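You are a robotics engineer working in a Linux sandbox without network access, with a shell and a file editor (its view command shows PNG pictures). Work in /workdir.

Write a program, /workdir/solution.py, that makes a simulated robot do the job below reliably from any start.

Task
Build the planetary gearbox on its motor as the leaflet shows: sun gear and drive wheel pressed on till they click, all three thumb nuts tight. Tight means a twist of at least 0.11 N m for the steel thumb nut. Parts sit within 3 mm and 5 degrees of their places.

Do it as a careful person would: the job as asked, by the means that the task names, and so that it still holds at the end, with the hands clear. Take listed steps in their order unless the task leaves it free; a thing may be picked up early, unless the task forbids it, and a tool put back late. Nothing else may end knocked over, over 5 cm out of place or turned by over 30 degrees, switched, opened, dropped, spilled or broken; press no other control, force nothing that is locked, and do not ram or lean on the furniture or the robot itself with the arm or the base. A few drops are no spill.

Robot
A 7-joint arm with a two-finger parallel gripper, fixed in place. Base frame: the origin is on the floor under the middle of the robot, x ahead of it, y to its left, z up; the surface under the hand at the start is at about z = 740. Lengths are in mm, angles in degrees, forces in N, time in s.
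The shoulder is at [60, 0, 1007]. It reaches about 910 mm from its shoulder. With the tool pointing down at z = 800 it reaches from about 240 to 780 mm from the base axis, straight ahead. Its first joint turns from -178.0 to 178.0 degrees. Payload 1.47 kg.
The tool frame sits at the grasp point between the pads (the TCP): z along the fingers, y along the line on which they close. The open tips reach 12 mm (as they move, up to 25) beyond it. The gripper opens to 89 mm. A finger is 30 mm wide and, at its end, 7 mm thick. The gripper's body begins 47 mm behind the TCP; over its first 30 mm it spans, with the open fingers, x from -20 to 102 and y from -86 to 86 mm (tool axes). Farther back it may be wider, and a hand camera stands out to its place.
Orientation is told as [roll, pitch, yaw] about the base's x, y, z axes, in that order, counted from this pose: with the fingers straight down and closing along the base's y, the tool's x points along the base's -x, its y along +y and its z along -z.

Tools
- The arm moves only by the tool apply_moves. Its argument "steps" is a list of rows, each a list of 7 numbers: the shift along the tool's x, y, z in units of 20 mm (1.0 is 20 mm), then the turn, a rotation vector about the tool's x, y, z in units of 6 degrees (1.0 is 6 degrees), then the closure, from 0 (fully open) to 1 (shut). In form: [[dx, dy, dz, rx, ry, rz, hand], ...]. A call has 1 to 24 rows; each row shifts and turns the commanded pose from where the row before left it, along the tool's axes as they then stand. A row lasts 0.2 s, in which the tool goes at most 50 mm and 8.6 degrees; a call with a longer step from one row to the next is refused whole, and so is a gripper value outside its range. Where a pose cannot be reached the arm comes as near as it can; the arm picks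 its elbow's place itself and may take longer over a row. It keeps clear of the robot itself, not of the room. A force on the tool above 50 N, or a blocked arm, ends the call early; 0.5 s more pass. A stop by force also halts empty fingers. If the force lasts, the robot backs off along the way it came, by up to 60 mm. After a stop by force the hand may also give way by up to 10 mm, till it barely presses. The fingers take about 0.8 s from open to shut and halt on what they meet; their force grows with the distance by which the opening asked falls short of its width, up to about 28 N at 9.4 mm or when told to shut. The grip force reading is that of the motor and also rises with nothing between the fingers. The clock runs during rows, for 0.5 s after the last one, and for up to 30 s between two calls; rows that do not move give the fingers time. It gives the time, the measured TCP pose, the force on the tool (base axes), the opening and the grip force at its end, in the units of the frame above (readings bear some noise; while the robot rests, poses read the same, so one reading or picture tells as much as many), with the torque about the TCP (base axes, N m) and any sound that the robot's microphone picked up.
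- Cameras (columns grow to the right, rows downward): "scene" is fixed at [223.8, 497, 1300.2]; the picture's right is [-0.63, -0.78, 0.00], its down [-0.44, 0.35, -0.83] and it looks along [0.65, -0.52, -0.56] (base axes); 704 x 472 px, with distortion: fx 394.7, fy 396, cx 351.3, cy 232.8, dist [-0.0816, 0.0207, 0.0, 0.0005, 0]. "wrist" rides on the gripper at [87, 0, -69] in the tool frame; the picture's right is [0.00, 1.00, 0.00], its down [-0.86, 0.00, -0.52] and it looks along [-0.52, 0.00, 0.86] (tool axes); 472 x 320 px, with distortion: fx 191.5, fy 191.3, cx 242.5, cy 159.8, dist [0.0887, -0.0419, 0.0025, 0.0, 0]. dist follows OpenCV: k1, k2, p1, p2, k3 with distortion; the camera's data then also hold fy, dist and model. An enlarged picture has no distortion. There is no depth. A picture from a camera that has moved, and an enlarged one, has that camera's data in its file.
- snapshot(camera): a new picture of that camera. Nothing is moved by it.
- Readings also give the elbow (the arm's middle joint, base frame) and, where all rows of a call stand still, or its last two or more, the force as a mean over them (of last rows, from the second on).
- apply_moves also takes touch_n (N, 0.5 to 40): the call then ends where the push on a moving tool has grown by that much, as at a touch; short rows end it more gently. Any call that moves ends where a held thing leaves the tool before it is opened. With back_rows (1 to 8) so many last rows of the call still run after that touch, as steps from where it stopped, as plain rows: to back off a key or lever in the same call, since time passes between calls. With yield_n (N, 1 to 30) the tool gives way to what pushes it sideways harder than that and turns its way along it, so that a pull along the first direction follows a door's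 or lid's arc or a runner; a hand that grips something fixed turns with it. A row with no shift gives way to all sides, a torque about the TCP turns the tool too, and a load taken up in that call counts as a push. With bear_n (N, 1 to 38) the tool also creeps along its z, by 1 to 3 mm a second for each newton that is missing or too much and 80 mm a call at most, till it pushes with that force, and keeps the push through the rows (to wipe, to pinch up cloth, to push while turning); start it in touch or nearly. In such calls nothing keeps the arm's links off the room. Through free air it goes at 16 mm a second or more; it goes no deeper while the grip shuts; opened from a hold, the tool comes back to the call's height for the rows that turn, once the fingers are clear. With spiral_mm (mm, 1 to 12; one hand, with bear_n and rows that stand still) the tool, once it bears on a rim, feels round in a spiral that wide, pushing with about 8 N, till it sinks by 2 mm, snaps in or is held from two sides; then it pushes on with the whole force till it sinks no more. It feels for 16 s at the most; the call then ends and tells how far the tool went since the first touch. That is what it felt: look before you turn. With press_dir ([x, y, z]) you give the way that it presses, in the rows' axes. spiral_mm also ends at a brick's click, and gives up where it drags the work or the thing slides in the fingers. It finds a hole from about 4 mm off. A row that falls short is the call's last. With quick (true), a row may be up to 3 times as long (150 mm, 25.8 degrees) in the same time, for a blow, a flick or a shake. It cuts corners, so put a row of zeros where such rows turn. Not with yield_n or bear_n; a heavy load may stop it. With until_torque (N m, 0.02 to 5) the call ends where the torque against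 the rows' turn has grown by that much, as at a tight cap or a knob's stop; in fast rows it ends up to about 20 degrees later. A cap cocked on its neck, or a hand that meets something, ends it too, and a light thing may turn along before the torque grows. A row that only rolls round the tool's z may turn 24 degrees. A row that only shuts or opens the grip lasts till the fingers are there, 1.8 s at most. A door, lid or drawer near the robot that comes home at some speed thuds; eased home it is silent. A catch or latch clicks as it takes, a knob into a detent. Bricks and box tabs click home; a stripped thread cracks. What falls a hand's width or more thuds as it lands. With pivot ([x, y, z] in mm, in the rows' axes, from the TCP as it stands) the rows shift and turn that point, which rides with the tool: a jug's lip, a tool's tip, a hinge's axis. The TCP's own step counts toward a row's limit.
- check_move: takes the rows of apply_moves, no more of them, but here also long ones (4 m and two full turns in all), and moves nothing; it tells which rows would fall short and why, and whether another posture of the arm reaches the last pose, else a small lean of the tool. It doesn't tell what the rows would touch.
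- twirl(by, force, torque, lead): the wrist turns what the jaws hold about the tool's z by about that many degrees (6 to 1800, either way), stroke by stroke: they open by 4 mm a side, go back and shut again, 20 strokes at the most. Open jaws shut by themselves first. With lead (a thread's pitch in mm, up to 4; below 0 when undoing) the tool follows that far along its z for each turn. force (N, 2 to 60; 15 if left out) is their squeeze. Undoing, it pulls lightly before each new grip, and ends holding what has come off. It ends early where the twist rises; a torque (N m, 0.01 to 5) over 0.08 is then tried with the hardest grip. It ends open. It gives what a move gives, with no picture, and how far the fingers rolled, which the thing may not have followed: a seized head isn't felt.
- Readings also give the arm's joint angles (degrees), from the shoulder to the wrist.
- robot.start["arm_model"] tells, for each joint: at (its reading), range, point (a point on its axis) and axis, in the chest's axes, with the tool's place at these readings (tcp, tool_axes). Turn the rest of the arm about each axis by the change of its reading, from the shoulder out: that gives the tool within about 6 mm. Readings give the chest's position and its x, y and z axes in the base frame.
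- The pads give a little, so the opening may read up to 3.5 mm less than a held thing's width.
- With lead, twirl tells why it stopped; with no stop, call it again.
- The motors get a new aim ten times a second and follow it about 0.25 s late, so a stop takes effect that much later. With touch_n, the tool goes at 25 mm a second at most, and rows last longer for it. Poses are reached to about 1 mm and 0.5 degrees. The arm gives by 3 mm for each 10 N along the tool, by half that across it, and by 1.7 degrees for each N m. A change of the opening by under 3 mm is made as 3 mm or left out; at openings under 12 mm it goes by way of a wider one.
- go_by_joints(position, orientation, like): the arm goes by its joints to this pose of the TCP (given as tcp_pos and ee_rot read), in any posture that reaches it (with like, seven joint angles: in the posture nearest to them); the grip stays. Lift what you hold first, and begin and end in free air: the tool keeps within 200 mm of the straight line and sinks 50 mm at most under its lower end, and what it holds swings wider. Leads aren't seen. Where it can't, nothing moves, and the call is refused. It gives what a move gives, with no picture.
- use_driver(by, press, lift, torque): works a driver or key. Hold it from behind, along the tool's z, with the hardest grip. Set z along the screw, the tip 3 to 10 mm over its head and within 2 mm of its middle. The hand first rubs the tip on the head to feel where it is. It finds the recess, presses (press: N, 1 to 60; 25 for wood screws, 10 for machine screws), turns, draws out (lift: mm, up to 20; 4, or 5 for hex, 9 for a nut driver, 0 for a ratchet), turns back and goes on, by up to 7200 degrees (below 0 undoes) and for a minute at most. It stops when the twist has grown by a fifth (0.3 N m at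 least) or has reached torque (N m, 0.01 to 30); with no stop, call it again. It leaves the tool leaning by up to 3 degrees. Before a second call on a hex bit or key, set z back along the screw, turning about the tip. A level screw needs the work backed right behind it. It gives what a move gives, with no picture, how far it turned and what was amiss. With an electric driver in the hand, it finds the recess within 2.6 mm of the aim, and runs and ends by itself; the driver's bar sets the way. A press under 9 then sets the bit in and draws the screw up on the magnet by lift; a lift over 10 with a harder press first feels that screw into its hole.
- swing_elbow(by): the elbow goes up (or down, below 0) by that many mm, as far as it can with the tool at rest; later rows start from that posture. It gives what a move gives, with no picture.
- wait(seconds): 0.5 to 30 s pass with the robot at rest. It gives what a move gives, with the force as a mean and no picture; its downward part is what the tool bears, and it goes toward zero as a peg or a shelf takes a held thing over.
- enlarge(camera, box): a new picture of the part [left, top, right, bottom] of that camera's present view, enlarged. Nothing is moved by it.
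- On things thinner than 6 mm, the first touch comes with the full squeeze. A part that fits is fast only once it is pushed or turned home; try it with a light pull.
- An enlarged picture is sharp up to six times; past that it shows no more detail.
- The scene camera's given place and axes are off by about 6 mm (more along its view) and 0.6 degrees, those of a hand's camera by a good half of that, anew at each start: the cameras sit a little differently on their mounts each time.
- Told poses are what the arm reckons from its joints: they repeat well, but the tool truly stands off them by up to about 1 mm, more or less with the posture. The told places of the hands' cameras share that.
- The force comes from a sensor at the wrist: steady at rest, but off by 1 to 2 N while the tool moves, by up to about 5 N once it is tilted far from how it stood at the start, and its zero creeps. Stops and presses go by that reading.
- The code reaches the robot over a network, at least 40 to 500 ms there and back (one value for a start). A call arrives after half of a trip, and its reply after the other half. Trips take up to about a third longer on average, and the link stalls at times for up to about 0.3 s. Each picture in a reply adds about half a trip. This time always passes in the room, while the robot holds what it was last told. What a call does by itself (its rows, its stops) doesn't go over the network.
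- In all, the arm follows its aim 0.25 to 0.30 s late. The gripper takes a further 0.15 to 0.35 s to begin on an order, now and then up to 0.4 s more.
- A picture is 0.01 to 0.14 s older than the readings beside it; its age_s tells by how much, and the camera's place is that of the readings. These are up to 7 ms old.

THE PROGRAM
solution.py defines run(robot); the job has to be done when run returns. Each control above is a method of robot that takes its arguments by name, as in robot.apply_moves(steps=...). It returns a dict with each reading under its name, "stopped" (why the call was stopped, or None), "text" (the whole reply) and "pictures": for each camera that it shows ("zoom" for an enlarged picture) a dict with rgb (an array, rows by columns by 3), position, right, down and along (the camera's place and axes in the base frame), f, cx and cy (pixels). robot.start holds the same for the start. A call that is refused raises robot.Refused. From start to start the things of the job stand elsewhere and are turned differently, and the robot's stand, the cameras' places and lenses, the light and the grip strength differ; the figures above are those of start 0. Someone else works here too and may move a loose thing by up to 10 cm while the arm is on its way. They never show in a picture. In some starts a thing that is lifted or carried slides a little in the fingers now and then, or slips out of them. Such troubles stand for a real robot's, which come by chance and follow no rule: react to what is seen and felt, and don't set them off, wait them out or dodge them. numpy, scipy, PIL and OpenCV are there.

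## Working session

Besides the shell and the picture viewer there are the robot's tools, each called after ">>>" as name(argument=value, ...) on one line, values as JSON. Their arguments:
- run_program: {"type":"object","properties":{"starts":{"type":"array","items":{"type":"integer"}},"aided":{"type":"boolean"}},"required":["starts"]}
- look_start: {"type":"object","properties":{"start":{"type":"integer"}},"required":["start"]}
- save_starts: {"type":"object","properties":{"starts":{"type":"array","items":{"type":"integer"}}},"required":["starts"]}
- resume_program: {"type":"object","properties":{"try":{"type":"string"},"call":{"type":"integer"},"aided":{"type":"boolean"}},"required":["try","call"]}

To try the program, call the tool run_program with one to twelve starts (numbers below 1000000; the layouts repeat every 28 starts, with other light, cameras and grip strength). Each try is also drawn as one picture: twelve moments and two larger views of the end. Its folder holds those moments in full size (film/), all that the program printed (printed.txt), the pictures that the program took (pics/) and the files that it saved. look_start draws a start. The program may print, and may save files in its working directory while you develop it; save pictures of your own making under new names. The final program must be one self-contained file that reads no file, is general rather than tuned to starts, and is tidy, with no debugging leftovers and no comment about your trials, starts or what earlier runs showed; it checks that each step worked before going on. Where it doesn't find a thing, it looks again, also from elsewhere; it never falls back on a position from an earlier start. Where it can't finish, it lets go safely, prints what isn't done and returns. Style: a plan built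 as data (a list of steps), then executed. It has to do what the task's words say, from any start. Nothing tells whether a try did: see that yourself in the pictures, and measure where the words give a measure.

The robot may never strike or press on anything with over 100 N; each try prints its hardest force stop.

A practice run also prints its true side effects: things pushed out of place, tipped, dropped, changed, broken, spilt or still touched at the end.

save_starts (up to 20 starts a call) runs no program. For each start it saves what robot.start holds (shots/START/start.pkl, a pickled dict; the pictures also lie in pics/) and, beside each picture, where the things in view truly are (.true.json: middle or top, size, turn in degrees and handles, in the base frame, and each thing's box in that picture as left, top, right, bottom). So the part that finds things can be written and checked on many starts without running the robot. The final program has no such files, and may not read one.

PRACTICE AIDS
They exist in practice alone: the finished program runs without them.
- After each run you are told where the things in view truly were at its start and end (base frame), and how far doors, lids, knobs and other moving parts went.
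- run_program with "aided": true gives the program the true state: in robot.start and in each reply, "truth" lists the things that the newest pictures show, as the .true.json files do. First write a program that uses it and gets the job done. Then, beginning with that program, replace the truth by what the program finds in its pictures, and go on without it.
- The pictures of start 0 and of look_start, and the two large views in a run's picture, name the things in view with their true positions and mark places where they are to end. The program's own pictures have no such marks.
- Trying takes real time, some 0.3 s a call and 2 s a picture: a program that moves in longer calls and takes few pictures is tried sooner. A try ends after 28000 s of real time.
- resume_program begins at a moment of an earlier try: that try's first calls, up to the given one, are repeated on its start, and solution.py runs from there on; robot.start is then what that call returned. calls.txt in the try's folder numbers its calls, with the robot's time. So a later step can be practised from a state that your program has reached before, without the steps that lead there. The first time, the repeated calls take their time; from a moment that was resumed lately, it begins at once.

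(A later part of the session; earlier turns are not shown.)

View /workdir/tmp/o.png

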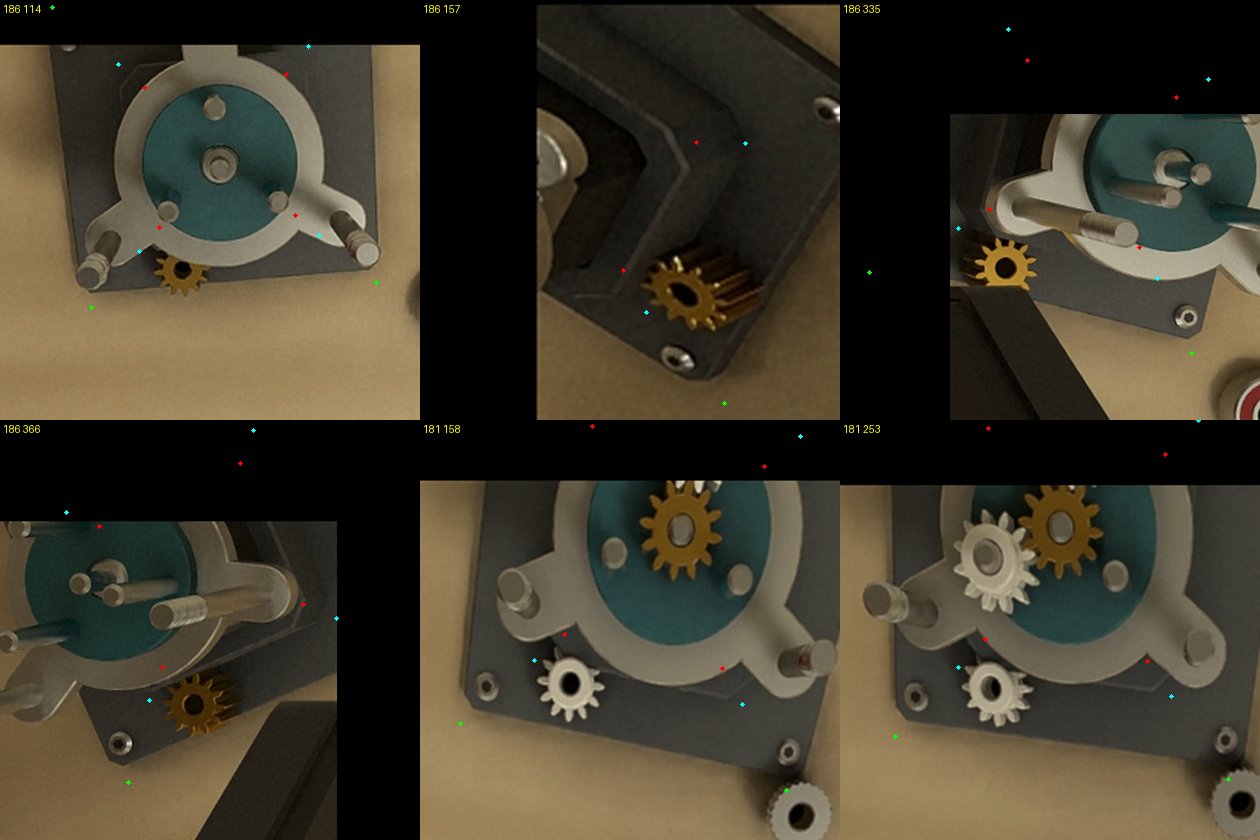

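```bash
cd /workdir; ls; wc -l src/*.py; cat build.sh; cat src/a_head.py src/b_shapes.py
```

```text
__pycache__
build.sh
crop.py
dev.py
dev_force.py
dev_run.py
dev_topple.py
ed.py
gb.py
hook.py
m1.py
m2.py
m3.py
meas.py
mont.py
pics
resume.py
runs
shots
solution.py
src
start0
summ.py
t1.py
t10.py
t11.py
t12.py
t13.py
t2.py
t3.py
t4.py
t5.py
t6.py
t7.py
t8.py
t9.py
tmp
topple.py
  102 src/a_head.py
  215 src/b_shapes.py
  375 src/c_vision.py
  141 src/d_arm.py
  249 src/e_bench.py
   47 src/f_plan.py
  502 src/g_build.py
 1631 total
#!/bin/bash
cd /workdir; cat src/[a-z]_*.py > gb.py
"""Builds the planetary gearbox on its motor, in the order of the leaflet.

Lengths are in mm, angles in degrees, forces in N.  A pose is a 4 x 4 matrix.  Parts are found by fitting
their outlines to enlarged pictures of the wrist camera.
"""
from contextlib import suppress
from dataclasses import dataclass, field, replace
from functools import cache, cached_property
from itertools import chain, product, takewhile
from typing import NamedTuple

import cv2
import numpy as np
from scipy.optimize import least_squares
from scipy.spatial.transform import Rotation


class Trouble(Exception):
    """A step did not work."""


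class Dropped(Exception):
    """The held part has left the fingers."""


# ---------------------------------------------------------------------------------------------- geometry

def pose(position=(0, 0, 0), turn=(0, 0, 0)):
    """The pose at a position, turned by a rotation vector."""
    matrix = np.eye(4)
    matrix[:3, :3] = Rotation.from_rotvec(turn, degrees=True).as_matrix()
    matrix[:3, 3] = position
    return matrix


def upright(position=(0, 0, 0), yaw=0.0):
    return pose(position, (0, 0, yaw))


def shifted(frame, shift):
    """The pose moved along the base's axes."""
    return pose(shift) @ frame


def raised(frame, by):
    return shifted(frame, (0, 0, by))


def inverse(frame):
    return np.linalg.inv(frame)


def transform(frame, points):
    return np.asarray(points, float) @ frame[:3, :3].T + frame[:3, 3]


def unit(vectors):
    return vectors / (np.linalg.norm(vectors, axis=-1, keepdims=True) + 1e-12)


def turn_of(frame):
    return Rotation.from_matrix(frame[:3, :3]).as_rotvec(degrees=True)


def yaw_of(frame):
    return bearing(frame[:2, 0])


def lean_of(frame):
    """The angle between a pose's z and the vertical."""
    return np.degrees(np.arccos(np.clip(frame[2, 2], -1, 1)))


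def bearing(vector):
    return np.degrees(np.arctan2(vector[1], vector[0]))


def polar(radius, angle, z=0.0):
    return np.array([radius * np.cos(np.radians(angle)), radius * np.sin(np.radians(angle)), z])


def wrap(angle, period=360.0):
    return (angle + period / 2) % period - period / 2


def turned_near(frame, yaw, period):
    """Of the poses that look the same, the one whose yaw is nearest to `yaw`."""
    return frame @ upright(yaw=period * round(wrap(yaw - yaw_of(frame)) / period)) if period else frame


def apart(a, b):
    """The level distance between two poses."""
    return np.linalg.norm(a[:2, 3] - b[:2, 3])


def tool_pose(position, heading, tilt=0.0):
    """Fingers down, the camera's side toward `heading`, the finger tips swung that way by `tilt`."""
    return upright(position, heading) @ pose(turn=(0, -tilt, 0)) @ pose(turn=(180, 0, 0))


def tilt_of(tool):
    return np.degrees(np.arcsin(np.clip(tool[2, 0], -1, 1)))


# ------------------------------------------------------------------------------------- shapes of the parts

STUD_CIRCLE = 35.5
PIN_CIRCLE = 15.0
THIRDS = (0.0, 120.0, 240.0)


@dataclass(eq=False)
class Shape:
    """A part in its own frame: the origin is under its middle, z runs up its axis."""
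    name: str
    radius: float
    height: float
    period: float           # the turn that maps it onto itself; 0 for a round part
    rims: list              # (radius, z) of the circles round its axis that show from above
    solids: list            # (x, y, inner radius, outer radius, bottom, top) of the tubes that hide things
    paint: tuple            # (name of the colour, radius, z) of a circle on which that colour shows
    outlines: list = field(default_factory=list)    # further edges, as rows of a point and the piece of edge round it
    posts: list = field(default_factory=list)       # (x, y, radius, bottom, top) of smooth cylinders
    rests: tuple = ()       # the leans at which it may come to lie after a fall
    waist: float = 0.0      # the height at which it is gripped then
    underside: list = field(default_factory=list)   # edges that show only then
    barrels: list = field(default_factory=list)     # cylinders that show only then

    def edges(self, eye, fallen):
        """Points and directions of all edges, with the flanks of its cylinders as seen from `eye`."""
        rows = self.outlines + [arc(radius, z) for radius, z in self.rims] + self.underside * fallen
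        for x, y, radius, bottom, top in self.posts + self.barrels * fallen:
            toward = eye[:2] - (x, y)
            distance = np.linalg.norm(toward)
            if distance > 0.25 * abs(eye[2] - top) + radius:
                for side in (-1, 1):
                    foot = polar(radius, bearing(toward) + side * np.degrees(np.arccos(radius / distance))) + (x, y, 0)
                    rows.append(stroke(foot + (0, 0, bottom), foot + (0, 0, top)))
        return np.vstack(rows)

    def visible_edges(self, frame, eye):
        """The edges, in its own frame, that it shows at this pose to an eye in the base frame."""
        eye = transform(inverse(frame), eye)
        edges = self.edges(eye, has_fallen(frame))
        return edges[~self.hides(edges[:, :3], eye)]

    def middle(self, frame):
        return transform(frame, (0, 0, self.height / 2))

    def lowest(self, frame):
        """The height of its lowest point at this pose."""
        slope = np.linalg.norm(frame[2, :2])
        return min(transform(frame, (x, y, z))[2] - outer * slope for x, y, _, outer, *ends in self.solids for z in ends)

    def laid(self, frame, place):
        """The pose shifted so that it rests on a place, with its middle over it."""
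        return shifted(frame, np.asarray(place) - (*self.middle(frame)[:2], self.lowest(frame)))

    def hides(self, points, eye):
        """Which of the points this part hides from `eye`."""
        hidden = np.zeros(len(points), bool)
        rays = eye - points
        rise = np.where(np.abs(rays[:, 2]) < 1e-6, 1e-6, rays[:, 2])
        square = np.maximum((rays[:, :2] ** 2).sum(1), 1e-9)
        for x, y, inner, outer, bottom, top in self.solids:
            ends = np.sort(np.clip((np.array([[bottom + 0.2], [top - 0.2]]) - points[:, 2]) / rise, 0, 1), axis=0)
            offset = points[:, :2] - (x, y)
            nearest = np.clip(-(offset * rays[:, :2]).sum(1) / square, *ends)
            reach = np.linalg.norm(offset + np.vstack([ends, nearest])[..., None] * rays[:, :2], axis=2)
            hidden |= (ends[1] > ends[0]) & (reach[2] < outer - 0.15) & (reach[:2].max(0) > inner + 0.15)
        return hidden


def has_fallen(frame):
    return bool(lean_of(frame) > 25)


def arc(radius, z, centre=(0, 0), first=0.0, last=360.0):
    count = int(np.ceil((last - first) / 360 * np.clip(6 * radius, 20, 110)))
    angle = np.radians(first + (np.arange(count) + 0.5) * (last - first) / count)
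    cos, sin, length = np.cos(angle), np.sin(angle), radius * np.radians(last - first) / count
    return np.stack([centre[0] + radius * cos, centre[1] + radius * sin, z + 0 * cos, -length * sin, length * cos, 0 * cos], 1)


def stroke(start, end, spacing=1.5):
    start, end = np.array(start, float), np.array(end, float)
    count = int(np.ceil(np.linalg.norm(end - start) / spacing))
    share = (np.arange(count)[:, None] + 0.5) / count
    return np.hstack([start + share * (end - start), np.tile((end - start) / count, (count, 1))])


def repeated(edges, period=120.0, first=0.0):
    """The edges, again and again round the axis."""
    edges = np.vstack(edges)
    turns = [upright(yaw=yaw)[:3, :3].T for yaw in np.arange(first, first + 360, period)]
    return np.vstack([np.hstack([edges[:, :3] @ turn, edges[:, 3:] @ turn]) for turn in turns])


def three(circle, *sizes):
    return [(*polar(circle, angle)[:2], *sizes) for angle in THIRDS]


def lug_outline(z):
    """The three lugs that the motor's plate, the ring gear and the cover share."""
    return repeated([arc(6.85, z, (STUD_CIRCLE, 0), -90, 90),
                     stroke((27.5, 6.85, z), (STUD_CIRCLE, 6.85, z)), stroke((27.5, -6.85, z), (STUD_CIRCLE, -6.85, z))])


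def lugged_solids(inner, bottom, top):
    return ([(0, 0, inner, 27.35, bottom, top)] + three(STUD_CIRCLE, 3.6, 6.85, bottom, top)
            + three(28.5, -1, 4.5, bottom, top))


def tooth_outline(z):
    return repeated([stroke((r0, side * w0, z), (r1, side * w1, z), 0.5) for side in (-1, 1)
                     for r0, w0, r1, w1 in ((6.4, 0.8, 7.4, 0.74), (7.4, 0.74, 8.4, 0.36))], 30)


def tooth_tips():
    return repeated([stroke((8.5, 0, 1), (8.5, 0, 9))], 30)


MOTOR = Shape(
    "motor", 62, 43, 120, [(27.35, 0)],
    lugged_solids(-1, -3, 0) + three(STUD_CIRCLE, -1, 3, 0, 42.5) + [(0, 0, -1, 2.5, 0, 14.4), (0, 0, -1, 4.5, 0, 4)]
    + [(0, 0, -1, 32, -43, -3), (0, 0, -1, 46, -48, -42)]
    + [(x * offset, y * offset, -1, 46 - offset, -48, -41) for x in (-1, 1) for y in (-1, 1) for offset in (25, 39)],
    ("steel", 18, 0), [lug_outline(0), repeated([arc(2.35, 43.2, (STUD_CIRCLE, 0))]), arc(1.8, 15)],
    three(STUD_CIRCLE, 3, 2, 42) + [(0, 0, 2.5, 5, 14)])
CARRIER = Shape(
    "planet carrier", 19.8, 27.5, 120, [(19.8, 4.45), (5.15, 4.5)],
    [(0, 0, 5.15, 19.8, 0, 4.45)] + three(PIN_CIRCLE, -1, 2.45, 0, 26.7), ("teal", 10, 4.5),
    [repeated([arc(1.72, 27.45, (PIN_CIRCLE, 0))])], three(PIN_CIRCLE, 2.45, 12, 26),
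    rests=(114, 180), waist=2.2, underside=[arc(19.8, 0), arc(5.15, 0)])
SUN = Shape(
    "sun gear", 8.7, 10, 30, [(2.7, 10)], [(0, 0, 2.6, 8.55, 0, 10)], ("brass", 4.5, 10),
    [tooth_outline(10), repeated([arc(5.95, 10, first=11, last=19)], 30)],
    rests=(90,), waist=5, underside=[tooth_outline(0), arc(2.7, 0), tooth_tips()])
PLANET = Shape(
    "planet gear", 8.7, 18, 30, [(2.9, 18), (5.2, 18)], [(0, 0, 2.6, 5.7, 0, 17.9), (0, 0, 2.6, 8.55, 0, 10)],
    ("white", 4.2, 18), [tooth_outline(10)], [(0, 0, 5.8, 11, 17)],
    rests=(90, 110, 180), waist=5, underside=[tooth_outline(0), arc(2.9, 0), tooth_tips()])
RING = Shape(
    "ring gear", 42.5, 28.8, 120, [(24.05, 28.8), (27.38, 28.8)], lugged_solids(24, 0, 28.8), ("orange", 25.7, 28.8),
    [lug_outline(28.8), repeated([arc(3.2, 28.8, (STUD_CIRCLE, 0))])])
OUTPUT = Shape(
    "output carrier", 19.8, 35.8, 120, [(19.85, 6.35), (3.2, 35.8)], [(0, 0, -1, 19.8, 0, 6.35), (0, 0, -1, 3.95, 0, 35.1)],
    ("teal", 10, 6.4), [repeated([arc(2.74, 6.35, (PIN_CIRCLE, 0))])], [(0, 0, 3.95, 14, 34.5)],
    rests=(118,), waist=3.2, underside=[arc(19.85, 0)])
COVER = Shape(
    "gearbox cover", 42.5, 13.8, 120, [(27.35, 5.1), (14.75, 13.7), (11.22, 13.8), (5.33, 9.4)],
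    lugged_solids(5, 0, 5.1) + [(0, 0, 11.2, 14.75, 0, 13.7), (0, 0, 5.3, 14.75, 0, 9.4)],
    ("dark", 21, 5), [lug_outline(5.1), repeated([arc(3.24, 5.1, (STUD_CIRCLE, 0))])])
BEARING = Shape(
    "output bearing", 11, 7, 0, [(10.55, 6.9), (9.4, 6.9), (5.97, 6.9), (4.5, 6.9)], [(0, 0, 4.2, 11, 0, 6.5)], ("red", 7.8, 7))
NUT = Shape(
    "steel thumb nut", 8.6, 16.3, 0, [(8.25, 16.3), (3.74, 16.3)], [(0, 0, 3.2, 8.25, 7, 16.3), (0, 0, 3.2, 5.85, 0, 7)],
    ("steel", 6, 16), posts=[(0, 0, 8.4, 7.5, 16)],
    rests=(70, 90, 180), waist=11.5, underside=[arc(5.8, 0.1), arc(3.8, 0), arc(8.25, 7)], barrels=[(0, 0, 5.9, 0.5, 6.5)])
WHEEL = Shape(
    "drive wheel", 10, 17, 0, [(9.95, 16.65)], [(0, 0, -1, 9.95, 0.5, 16.65)], ("black", 6, 17), [arc(9.92, 0.8)],
    rests=(90, 180), waist=8.5, underside=[arc(4.2, 0)], barrels=[(0, 0, 10, 1, 16)])
KINDS = (MOTOR, RING, COVER, CARRIER, OUTPUT, BEARING, WHEEL, SUN, PLANET, NUT)


# ------------------------------------------------------------------------------------- shape of the gripper

FULL_OPENING = 89.0
CORNER_RADIUS = 4.0


def tip_length(opening):
    """How far the finger tips reach beyond the TCP: they swing on links 55 mm long."""
    return np.sqrt(55.0 ** 2 - (opening / 2 - 8.9) ** 2) - 30.0


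class Hand:
    """The gripper at an opening, as boxes in the tool's frame."""

    def __init__(self, opening):
        self.opening = opening
        pad, tip = opening / 2, tip_length(opening)
        finger = np.array([[(-15, pad, tip - 50), (15, pad + 7, tip)],
                           [(-8.5, pad, tip - 60), (8.5, pad + 13, tip - 8)],
                           [(-15, pad, -75), (15, 51 + 0.4 * opening, tip - 62)]])
        body, camera = [(-25, -52, -140), (25, 52, -45)], [(66, -18, -110), (104, 18, -47)]
        plug, wrist = [(-62, -25, -140), (-25, 25, -95)], [(-50, -50, -300), (50, 50, -140)]
        self.boxes = np.vstack([finger, np.sort(finger * (1, -1, 1), axis=1), [body, camera, plug, wrist]])

    def hides(self, points, eye):
        """Which of the points the fingers hide from `eye`."""
        rays = np.where(np.abs(eye - points) < 1e-6, 1e-6, eye - points)
        boxes = self.boxes[:6] + np.array([[-0.5], [0.5]])
        crossings = np.sort((boxes[:, :, None] - points) / rays, axis=1)
        return (np.maximum(crossings[:, 0].max(2), 0) < crossings[:, 1].min(2)).any(0)

    @cached_property
    def skin(self):
        """Points on the undersides and the ends of the boxes, closest together near the finger tips."""
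        points = []
        for low, high in self.boxes:
            spacing = 2.5 if high[2] > 0 else 7.0
            x, y, z = (np.linspace(a, b, int((b - a) / spacing) + 2) for a, b in zip(low, high))
            for face in ((x, y, z[-1:]), (x[[0, -1]], y, z[::-2])):
                points.append(np.stack(np.meshgrid(*face), -1).reshape(-1, 3))
        points = np.vstack(points)
        corner = np.clip(np.abs(points[:, 0]) - 15 + CORNER_RADIUS, 0, CORNER_RADIUS)
        lowest = tip_length(self.opening) - CORNER_RADIUS + np.sqrt(CORNER_RADIUS ** 2 - corner ** 2)
        return np.column_stack([points[:, :2], np.minimum(points[:, 2], lowest)])

    def lowest(self, tool):
        return transform(tool, self.skin)[:, 2].min()


@cache
def hand_at(opening):
    return Hand(opening)
```

```bash
cd /workdir; cat src/c_vision.py
```

```text
# ------------------------------------------------------------------------------------------------ vision
EDGE_CONTRAST = 0.7

# The least and the most that a colour differs from the table's: brightness, red over green, green over blue.
PAINTS = {
    "orange": ((-1.2, 0.25, 0.0), (0.4, 1.0, 0.9)),
    "dark": ((-1.3, -0.3, -0.5), (-0.1, 0.05, -0.06)),
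    "teal": ((-1.2, -1.1, -0.55), (0.3, -0.28, -0.08)),
    "red": ((-1.7, 0.3, -0.4), (0.0, 1.3, 0.2)),
    "black": ((-3.0, -0.3, -0.5), (-0.75, 0.15, 0.15)),
    "brass": ((-1.3, -0.1, 0.3), (0.9, 0.4, 1.6)),
    "white": ((-0.1, -0.25, -0.5), (1.2, 0.02, -0.06)),
    "steel": ((-1.0, -0.25, -0.5), (1.3, 0.04, -0.02)),
}


class View:
    """An enlarged picture with the pose of its camera."""

    def __init__(self, picture, camera):
        self.told, self.camera = camera_pose(picture), camera
        self.focal, self.centre = picture["f"], np.array([picture["cx"], picture["cy"]])
        self.image = np.sqrt(picture["rgb"].astype(np.float32))
        self.smooth = cv2.GaussianBlur(self.image, (0, 0), 0.8)
        self.size = np.array(self.image.shape[1::-1])

    def project(self, points):
        """The pixels of points given in the camera's frame."""
        return self.focal * points[..., :2] / np.maximum(points[..., 2:], 1.0) + self.centre

    def pixels(self, points):
        return self.project(transform(inverse(self.camera), points))

    def corners(self):
        return np.array([[0, 0], [1, 0], [1, 1], [0, 1]]) * self.size

    def on_plane(self, pixels, z):
        """The points of a level plane that these pixels show; for rays near the horizon, points far out."""
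        rays = np.column_stack([(pixels - self.centre) / self.focal, np.ones(len(pixels))]) @ self.camera[:3, :3].T
        return self.camera[:3, 3] + rays * (z - self.camera[2, 3]) / np.minimum(rays[:, 2:], -0.2)

    def shows(self, pixels, margin=2):
        return ((pixels > margin) & (pixels < self.size - 1 - margin)).all(-1)


def camera_pose(picture):
    matrix = np.eye(4)
    matrix[:3] = np.transpose([picture[key] for key in ("right", "down", "along", "position")])
    return matrix


def sample(image, pixels):
    pixels = pixels.astype(np.float32)
    return cv2.remap(image, pixels[..., 0], pixels[..., 1], cv2.INTER_LINEAR, borderMode=cv2.BORDER_REPLICATE)


class TopView:
    """Pictures from one camera place, laid flat on a level plane, where level circles show as circles."""

    def __init__(self, views, low, high, z, grain):
        self.eye, self.low, self.z, self.grain = views[0].camera[:3, 3], np.array(low, float), z, grain
        self.size = np.ceil((np.array(high) - low) / grain).astype(int)
        self.image = np.zeros((*self.size[::-1], 3), np.float32)
        tensor = np.zeros_like(self.image)
        for view in views:
            corners = (view.on_plane(view.corners(), z)[:, :2] - self.low) / grain
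            first, last = np.clip([corners.min(0), corners.max(0)], 0, self.size).astype(int)
            if min(last - first) < 4:
                continue
            plane = np.array([[grain, 0, low[0] + grain * first[0]], [0, grain, low[1] + grain * first[1]], [0, 0, z],
                              [0, 0, 1]])
            lens = np.array([[view.focal, 0, view.centre[0]], [0, view.focal, view.centre[1]], [0, 0, 1]])
            excess = grain * view.focal / (self.eye[2] - z)
            source = cv2.GaussianBlur(view.smooth, (0, 0), 0.4 * excess) if excess > 1.5 else view.smooth
            flat = cv2.warpPerspective(source, lens @ inverse(view.camera)[:3] @ plane, tuple(last - first),
                                       flags=cv2.INTER_LINEAR | cv2.WARP_INVERSE_MAP, borderValue=(-1e3,) * 3)
            inside = cv2.erode(flat[..., 0], np.ones((5, 5)))[..., None] >= 0
            dx, dy = (cv2.Sobel(flat, -1, *order, scale=1 / 8) for order in ((1, 0), (0, 1)))
            xx, yy, xy = (np.einsum("ijk,ijk->ij", *pair) for pair in ((dx, dx), (dy, dy), (dx, dy)))
            window = np.s_[first[1]:last[1], first[0]:last[0]]
            np.copyto(tensor[window], np.dstack([xx - yy, 2 * xy, xx + yy]), where=inside)
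            np.copyto(self.image[window], flat, where=inside)
        strengths = tensor[::3, ::3, 2]
        floor = 0.03 + (8 * np.percentile(strengths[strengths > 0], 30) if strengths.any() else 0)
        self.lines = [cv2.GaussianBlur(tensor[..., k] / (tensor[..., 2] + floor), (0, 0), 0.7) for k in (0, 1)]

    def scale(self, z):
        return (self.eye[2] - self.z) / (self.eye[2] - z)

    def cells(self, points):
        """Where points show in this view."""
        return (self.eye[:2] + (points[..., :2] - self.eye[:2]) * self.scale(points[..., 2:]) - self.low) / self.grain

    def circle_fit(self, radius, z):
        """For each cell, how well a circle at height z over it runs along edges."""
        scale = self.scale(z)
        radius = radius * scale / self.grain
        x, y = np.meshgrid(*[np.arange(-int(radius) - 2, int(radius) + 3)] * 2)
        weight = np.maximum(0, 1 - np.abs(np.hypot(x, y) - radius))
        fit = sum(cv2.filter2D(lines, -1, weight * part(2 * np.arctan2(y, x)) / weight.sum())
                  for lines, part in zip(self.lines, (np.cos, np.sin)))
        mapping = np.column_stack([scale * np.eye(2), self.cells(np.array([*self.low, z]))])
        return cv2.warpAffine(fit, mapping, tuple(self.size), flags=cv2.INTER_LINEAR | cv2.WARP_INVERSE_MAP)

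    def peaks(self, scores, least, z, count):
        """The highest peaks of a map, as (score, position at height z)."""
        rows, columns = np.nonzero((scores >= cv2.dilate(scores, np.ones((7, 7)))) & (scores > least))
        best = np.argsort(-scores[rows, columns])[:count]
        return [(scores[rows[k], columns[k]], np.array([*(self.low + self.grain * np.array([columns[k], rows[k]])), z]))
                for k in best]

    def candidates(self, shape, z, count):
        """The places where the circles of a shape standing at height z fit best, as (score, position)."""
        return self.peaks(np.mean([self.circle_fit(radius, z + rise) for radius, rise in shape.rims], 0), 0.12, z, count)

    def clutter(self, size):
        """The places round which edges run in many directions, as they do on a small thing but not in wood."""
        blurred = [cv2.GaussianBlur(lines, (0, 0), size / self.grain) for lines in (np.hypot(*self.lines), *self.lines)]
        return [place for _, place in self.peaks(blurred[0] - np.hypot(*blurred[1:]), 0.15, self.z, 200)]

    def alignment(self, cells, along):
        """How well edges run through these cells in these directions, which are given as complex numbers."""
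        double = np.exp(2j * np.angle(along))
        return -(sample(self.lines[0], cells) * double.real + sample(self.lines[1], cells) * double.imag)

    def best_lies(self, shape, position, reach):
        """The poses near a position, well apart in heading or in lean, at which a fallen shape fits best."""
        steps = np.arange(-reach, reach + 0.1, 2 * self.grain)
        shifts = np.array([(x, y, 0) for x in steps for y in steps])
        options = []
        for lean, spin in product(shape.rests, {shape.period * k / 4 for k in range(4)}):
            for heading in range(0, 360 if lean < 180 else shape.period or 1, 8):
                frame = shape.laid(upright(yaw=heading) @ pose(turn=(0, lean, 0)) @ upright(yaw=spin), position)
                edges = shape.visible_edges(frame, self.eye)
                points = transform(frame, edges[:, :3])
                along = (self.cells(points + edges[:, 3:] @ frame[:3, :3].T) - self.cells(points)) @ (1, 1j)
                scores = (self.alignment(self.cells(points + shifts[:, None]), along) - 0.25) @ np.abs(along)
                options.append((scores.max(), lean, heading, shifted(frame, shifts[scores.argmax()])))
        best = []
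        for _, lean, heading, frame in sorted(options, key=lambda option: -option[0]):
            if len(best) < 5 and all(lean != other or abs(wrap(heading - way)) > 30 for other, way, _ in best):
                best.append((lean, heading, frame))
        return [frame for _, _, frame in best]

    def best_yaw(self, shape, position):
        """The yaw at which the outlines of a shape at this position run along edges best, and how well."""
        if not shape.period:
            return 0.0, 0.0
        edges = np.vstack(shape.outlines)
        yaws = np.arange(0, shape.period, 1.0)
        turn = np.exp(1j * np.radians(yaws))[:, None]
        flat, along = edges[:, :2] @ (1, 1j) * turn, edges[:, 3:5] @ (1, 1j) * turn
        fit = self.alignment(self.cells(np.dstack([flat.real, flat.imag, edges[:, 2] + 0 * flat.real]) + position), along).mean(1)
        return yaws[fit.argmax()], fit.max()

    def colour(self, position, radius, z, warmest=1.0):
        """The median colour on a circle, or on its warmest share, as logarithms of red, green and blue."""
        colours = sample(self.image, self.cells(arc(radius, z)[None, :, :3] + position))[0]
        colours = 2 * np.log(colours[colours[:, 0] > 0] + 1)
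        colours = colours[np.argsort(colours[:, 2] - colours[:, 0])[:int(warmest * len(colours))]]
        return np.median(colours, 0) if len(colours) else np.zeros(3)

    def tint(self, shape, position, circle=None):
        """The colour of a shape's top against the table round it: brightness, red over green, green over blue."""
        table = self.colour(np.array([*position[:2], self.z]), shape.radius + 14, 0, warmest=0.6)
        red, green, blue = self.colour(position, *(circle or shape.paint[1:])) - table
        return np.array([green, red - green, green - blue])

    def body_tint(self, found):
        """The same for a part that may lie any way."""
        return self.tint(found.shape, transform(found.pose, (0, 0, found.shape.waist)), (0.55 * found.shape.radius, 0))


@dataclass(eq=False)
class Found:
    shape: Shape
    pose: np.ndarray
    quality: float = 1.0    # the share of its visible outline that lies on edges of the picture
    extent: float = 0.0     # how much outline that is
    view: View = None

    @property
    def middle(self):
        return self.shape.middle(self.pose)


class Match(NamedTuple):
    points: np.ndarray      # on the shape's edges, in its own frame
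    found: np.ndarray       # the pixels of the picture's edges next to them
    across: np.ndarray      # the directions in which these were sought
    strength: np.ndarray    # their contrast, from 0 to 1
    sharpness: np.ndarray   # pixels to the mm
    weight: np.ndarray      # low where an edge runs along the line of sight


@dataclass
class Sight:
    """A shape in a picture.  `place` gives its pose in the camera's frame from the numbers that are sought."""
    view: View
    shape: Shape
    place: callable
    blockers: list = field(default_factory=list)    # (shape, pose in the base frame) of what may hide it

    def match(self, numbers, width):
        """The visible edge points, each with the picture's edge within `width` of it."""
        view, frame = self.view, self.place(numbers)
        edges = self.shape.visible_edges(view.camera @ frame, view.camera[:3, 3])
        points = transform(frame, edges[:, :3])
        visible = view.shows(view.project(points), 4)
        for blocker, where in self.blockers:
            into = inverse(where) @ view.camera
            visible &= ~blocker.hides(transform(into, points), into[:3, 3])
        edges, points = edges[visible], points[visible]
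        if len(edges) == 0:
            return Match(np.zeros((0, 3)), *np.zeros((2, 0, 2)), *np.zeros((3, 0)))
        pixels, sharpness = view.project(points), view.focal / points[:, 2]
        along = view.project(points + 0.01 * unit(edges[:, 3:]) @ frame[:3, :3].T) - pixels
        weight, along = np.minimum(np.linalg.norm(along, axis=1) / (0.01 * sharpness), 1), unit(along)
        across = along[:, ::-1] * (1, -1)
        reach = max(1.5, width * np.median(sharpness))
        offsets = np.arange(-np.ceil(reach) - 1.5, np.ceil(reach) + 1.6, 0.5)
        probes = pixels[:, None] + across[:, None] * offsets[:, None]
        profile = sum(sample(view.smooth, probes + k * along[:, None]) for k in (-1.2, 0, 1.2)) / 3
        slope = np.linalg.norm(profile[:, 4:] - profile[:, :-4], axis=2)
        before, here, after = slope[:, :-2], slope[:, 1:-1], slope[:, 2:]
        merit = np.where((here >= before) & (here > after), np.sqrt(here), 0) * np.exp(-(offsets[3:-3] / reach) ** 2)
        pick = np.arange(len(edges)), merit.argmax(1)
        bend = np.minimum(before[pick] - 2 * here[pick] + after[pick], -1e-6)
        offset = offsets[3:-3][pick[1]] + np.clip(0.25 * (before[pick] - after[pick]) / bend, -0.5, 0.5)
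        strength = np.clip(here[pick] / EDGE_CONTRAST - 0.4, 0, 1) * (merit[pick] > 0)
        return Match(edges[:, :3], pixels + across * offset[:, None], across, strength, sharpness, weight)

    def misfit(self, numbers, match):
        """By how many mm each edge point misses its edge in the picture."""
        pixels = self.view.project(transform(self.place(numbers), match.points))
        return ((pixels - match.found) * match.across).sum(1) / match.sharpness

    def rate(self, numbers):
        """The shape at these numbers, with how well its visible outline lies on edges of the picture."""
        match = self.match(numbers, 0.4)
        agreement = (np.abs(self.misfit(numbers, match)) < 0.15 + 0.5 / match.sharpness) * np.sqrt(match.strength)
        extent = max(match.weight.sum(), 30)
        return Found(self.shape, self.view.camera @ self.place(numbers), agreement @ match.weight / extent, extent, self.view)


def refine(sights, numbers, spreads, widths=(1.2, 0.7, 0.4, 0.3, 0.3)):
    """The numbers for which the shapes' edges lie on those of the pictures; `spreads` hold them near their start."""
    start = numbers = np.array(numbers, float)
    stiffness = np.diag(1 / np.array(spreads, float) ** 2)
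    for width in widths:
        matches = [sight.match(numbers, width) for sight in sights]
        strength = np.concatenate([match.strength for match in matches])

        def misfits(values):
            return np.concatenate([sight.misfit(values, match) for sight, match in zip(sights, matches)])

        error = misfits(numbers)
        slopes = np.transpose([misfits(numbers + 0.01 * axis) - error for axis in np.eye(len(numbers))]) / 0.01
        change = np.zeros(len(numbers))
        for _ in range(6):
            weight = strength / (1 + ((error + slopes @ change) / (0.4 * width)) ** 2) / 0.3 ** 2
            change = -np.linalg.solve(slopes.T * weight @ slopes + stiffness,
                                      slopes.T * weight @ error + stiffness @ (numbers - start))
        numbers = numbers + change
    return numbers


def fit(view, shape, guess, blockers=(), shift=(3, 3, 0.01), turn=(0.01, 0.01, 5), heading=0.0, spins=(0,), **options):
    """The pose of a shape near the guess, which is tried with each of the spins about its axis.

    `shift` and `turn` tell how far off the guess may be, in level axes whose x points along `heading`.
    """
    spreads = [*shift, *turn[:2], turn[2] if shape.period or has_fallen(guess) else 0.01]
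    level = upright(guess[:3, 3], heading)
    before, finds = inverse(view.camera) @ level, []
    for spin in spins:
        after = inverse(level) @ guess @ upright(yaw=spin)
        sight = Sight(view, shape, lambda numbers: before @ pose(numbers[:3], numbers[3:]) @ after, list(blockers))
        finds.append(sight.rate(refine([sight], np.zeros(6), spreads, **options)))
    return max(finds, key=lambda found: found.quality)


def search(view, shape, position, reach, blockers=(), slack=0.01, by_colour=False, fallen=False, lean=None):
    """The shape as it fits best within `reach` of a position, or None; its height may be off by `slack`.

    It is taken to stand upright, unless it may have fallen.  From straight above a part looks much the same
    either way up, so the reverse of the `lean` at which it was seen before has to fit clearly better.
    """
    position = np.array(position, float)
    eye = view.camera[:3, 3]
    lift = shape.height * np.linalg.norm(position[:2] - eye[:2]) / (eye[2] - position[2] - shape.height)
    half = reach + 1.4 * shape.radius + 16 + lift
    grain = max(0.2, 0.047 * shape.radius * fallen, 0.15 * slack, half / 260, 0.9 * np.linalg.norm(eye - position) / view.focal)
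    top = TopView([view], position[:2] - half, position[:2] + half, position[2], grain)
    places = [place for _, place in top.candidates(shape, position[2], 12) if np.linalg.norm(place - position) <= reach
              and (not by_colour or painted(shape, top.tint(shape, place)))]
    guesses = [upright(place, top.best_yaw(shape, place)[0]) for place in places[:3]]
    if not fallen:
        return max((fit(view, shape, guess, blockers, (3, 3, slack)) for guess in guesses),
                   key=lambda found: found.quality, default=None)

    def support(found):
        flipped = lean is not None and abs(lean_of(found.pose) - lean) > 150
        return found.extent * (found.quality - 0.5 - 0.18 * flipped)

    options = [fit(view, shape, guess, blockers) for guess in guesses + top.best_lies(shape, position, reach)]
    return max((found for found in options if painted(shape, top.body_tint(found), 0.15)), key=support, default=None)


def painted(shape, tint, margin=0.0):
    low, high = np.array(PAINTS[shape.paint[0]])
    margin = margin * np.array([5, 1, 1.5])
    return bool(np.all((tint > low - margin) & (tint < high + margin)))


class Camera:
    """The wrist camera.

    The pose that it is told to have is `told_mount` on the tool, moved by `offset` along the base's axes.
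    `correction` leads from there to its true pose.
    """

    def __init__(self, robot, arm):
        self.robot, self.arm = robot, arm
        self.lens = robot.start["pictures"]["wrist"]
        self.told_mount = inverse(arm.pose) @ camera_pose(self.lens)
        self.offset, self.correction = np.zeros(3), np.eye(4)

    @property
    def mount(self):
        return self.told_mount @ self.correction

    def tool_at(self, told):
        """The tool's pose at a picture, which tells it more finely than the readings do."""
        return shifted(told, -self.offset) @ inverse(self.told_mount)

    def match_readings(self, tools, tolds):
        """Brings the told poses into line with the tool's readings, from pairs of them at several headings."""
        terms = np.vstack([np.hstack([tool[:3, :3], np.eye(3)[:, :2]]) for tool in tools])
        gaps = np.concatenate([told[:3, 3] - tool[:3, 3] for tool, told in zip(tools, tolds)])
        solution = np.linalg.lstsq(terms, gaps, rcond=None)[0]
        turn = np.mean([turn_of(inverse(tool) @ told) for tool, told in zip(tools, tolds)], 0)
        self.told_mount, self.offset = pose(solution[:3], turn), np.append(solution[3:], 0)

    def fingers(self, view):
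        """The gripper, as something that hides things in a picture just taken."""
        return Hand(self.arm.opening), self.tool_at(view.told)

    def enlarge(self, box):
        picture = self.robot.enlarge(camera="wrist", box=[int(round(side)) for side in box])["pictures"]["zoom"]
        return View(picture, self.tool_at(camera_pose(picture)) @ self.mount)

    def aim_at(self, centre, radius):
        """An enlarged picture of a ball round a point."""
        lens = self.lens
        corners = np.array([polar(radius, angle) for angle in range(0, 360, 30)])
        points = transform(inverse(self.arm.pose @ self.mount), centre) + corners
        flat = points[:, :2] / np.maximum(points[:, 2:], 1.0)
        square = np.minimum((flat ** 2).sum(1, keepdims=True), 2.0)
        pixels = lens["f"] * flat * (1 + lens["dist"][0] * square + lens["dist"][1] * square ** 2) + (lens["cx"], lens["cy"])
        size = np.array(lens["rgb"].shape[1::-1])
        half = np.minimum(np.maximum(np.ptp(pixels, axis=0) / 2, size / 12), size / 2)
        middle = np.clip((pixels.min(0) + pixels.max(0)) / 2, half, size - half)
        return self.enlarge([*(middle - half), *(middle + half)])

    def overview(self, z):
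        """All that shows above the open fingers, laid flat at height z."""
        height, width = self.lens["rgb"].shape[:2]
        views = [self.enlarge([left * width, top * height, (left + 0.315) * width, (top + 0.325) * height])
                 for top in (0, 0.31) for left in (0.055, 0.35, 0.645)]
        corners = np.vstack([view.on_plane(view.corners(), z) for view in views])[:, :2]
        eye = views[0].camera[:2, 3]
        return TopView(views, np.maximum(corners.min(0), eye - 450), np.minimum(corners.max(0), eye + 450), z, 0.75)
```

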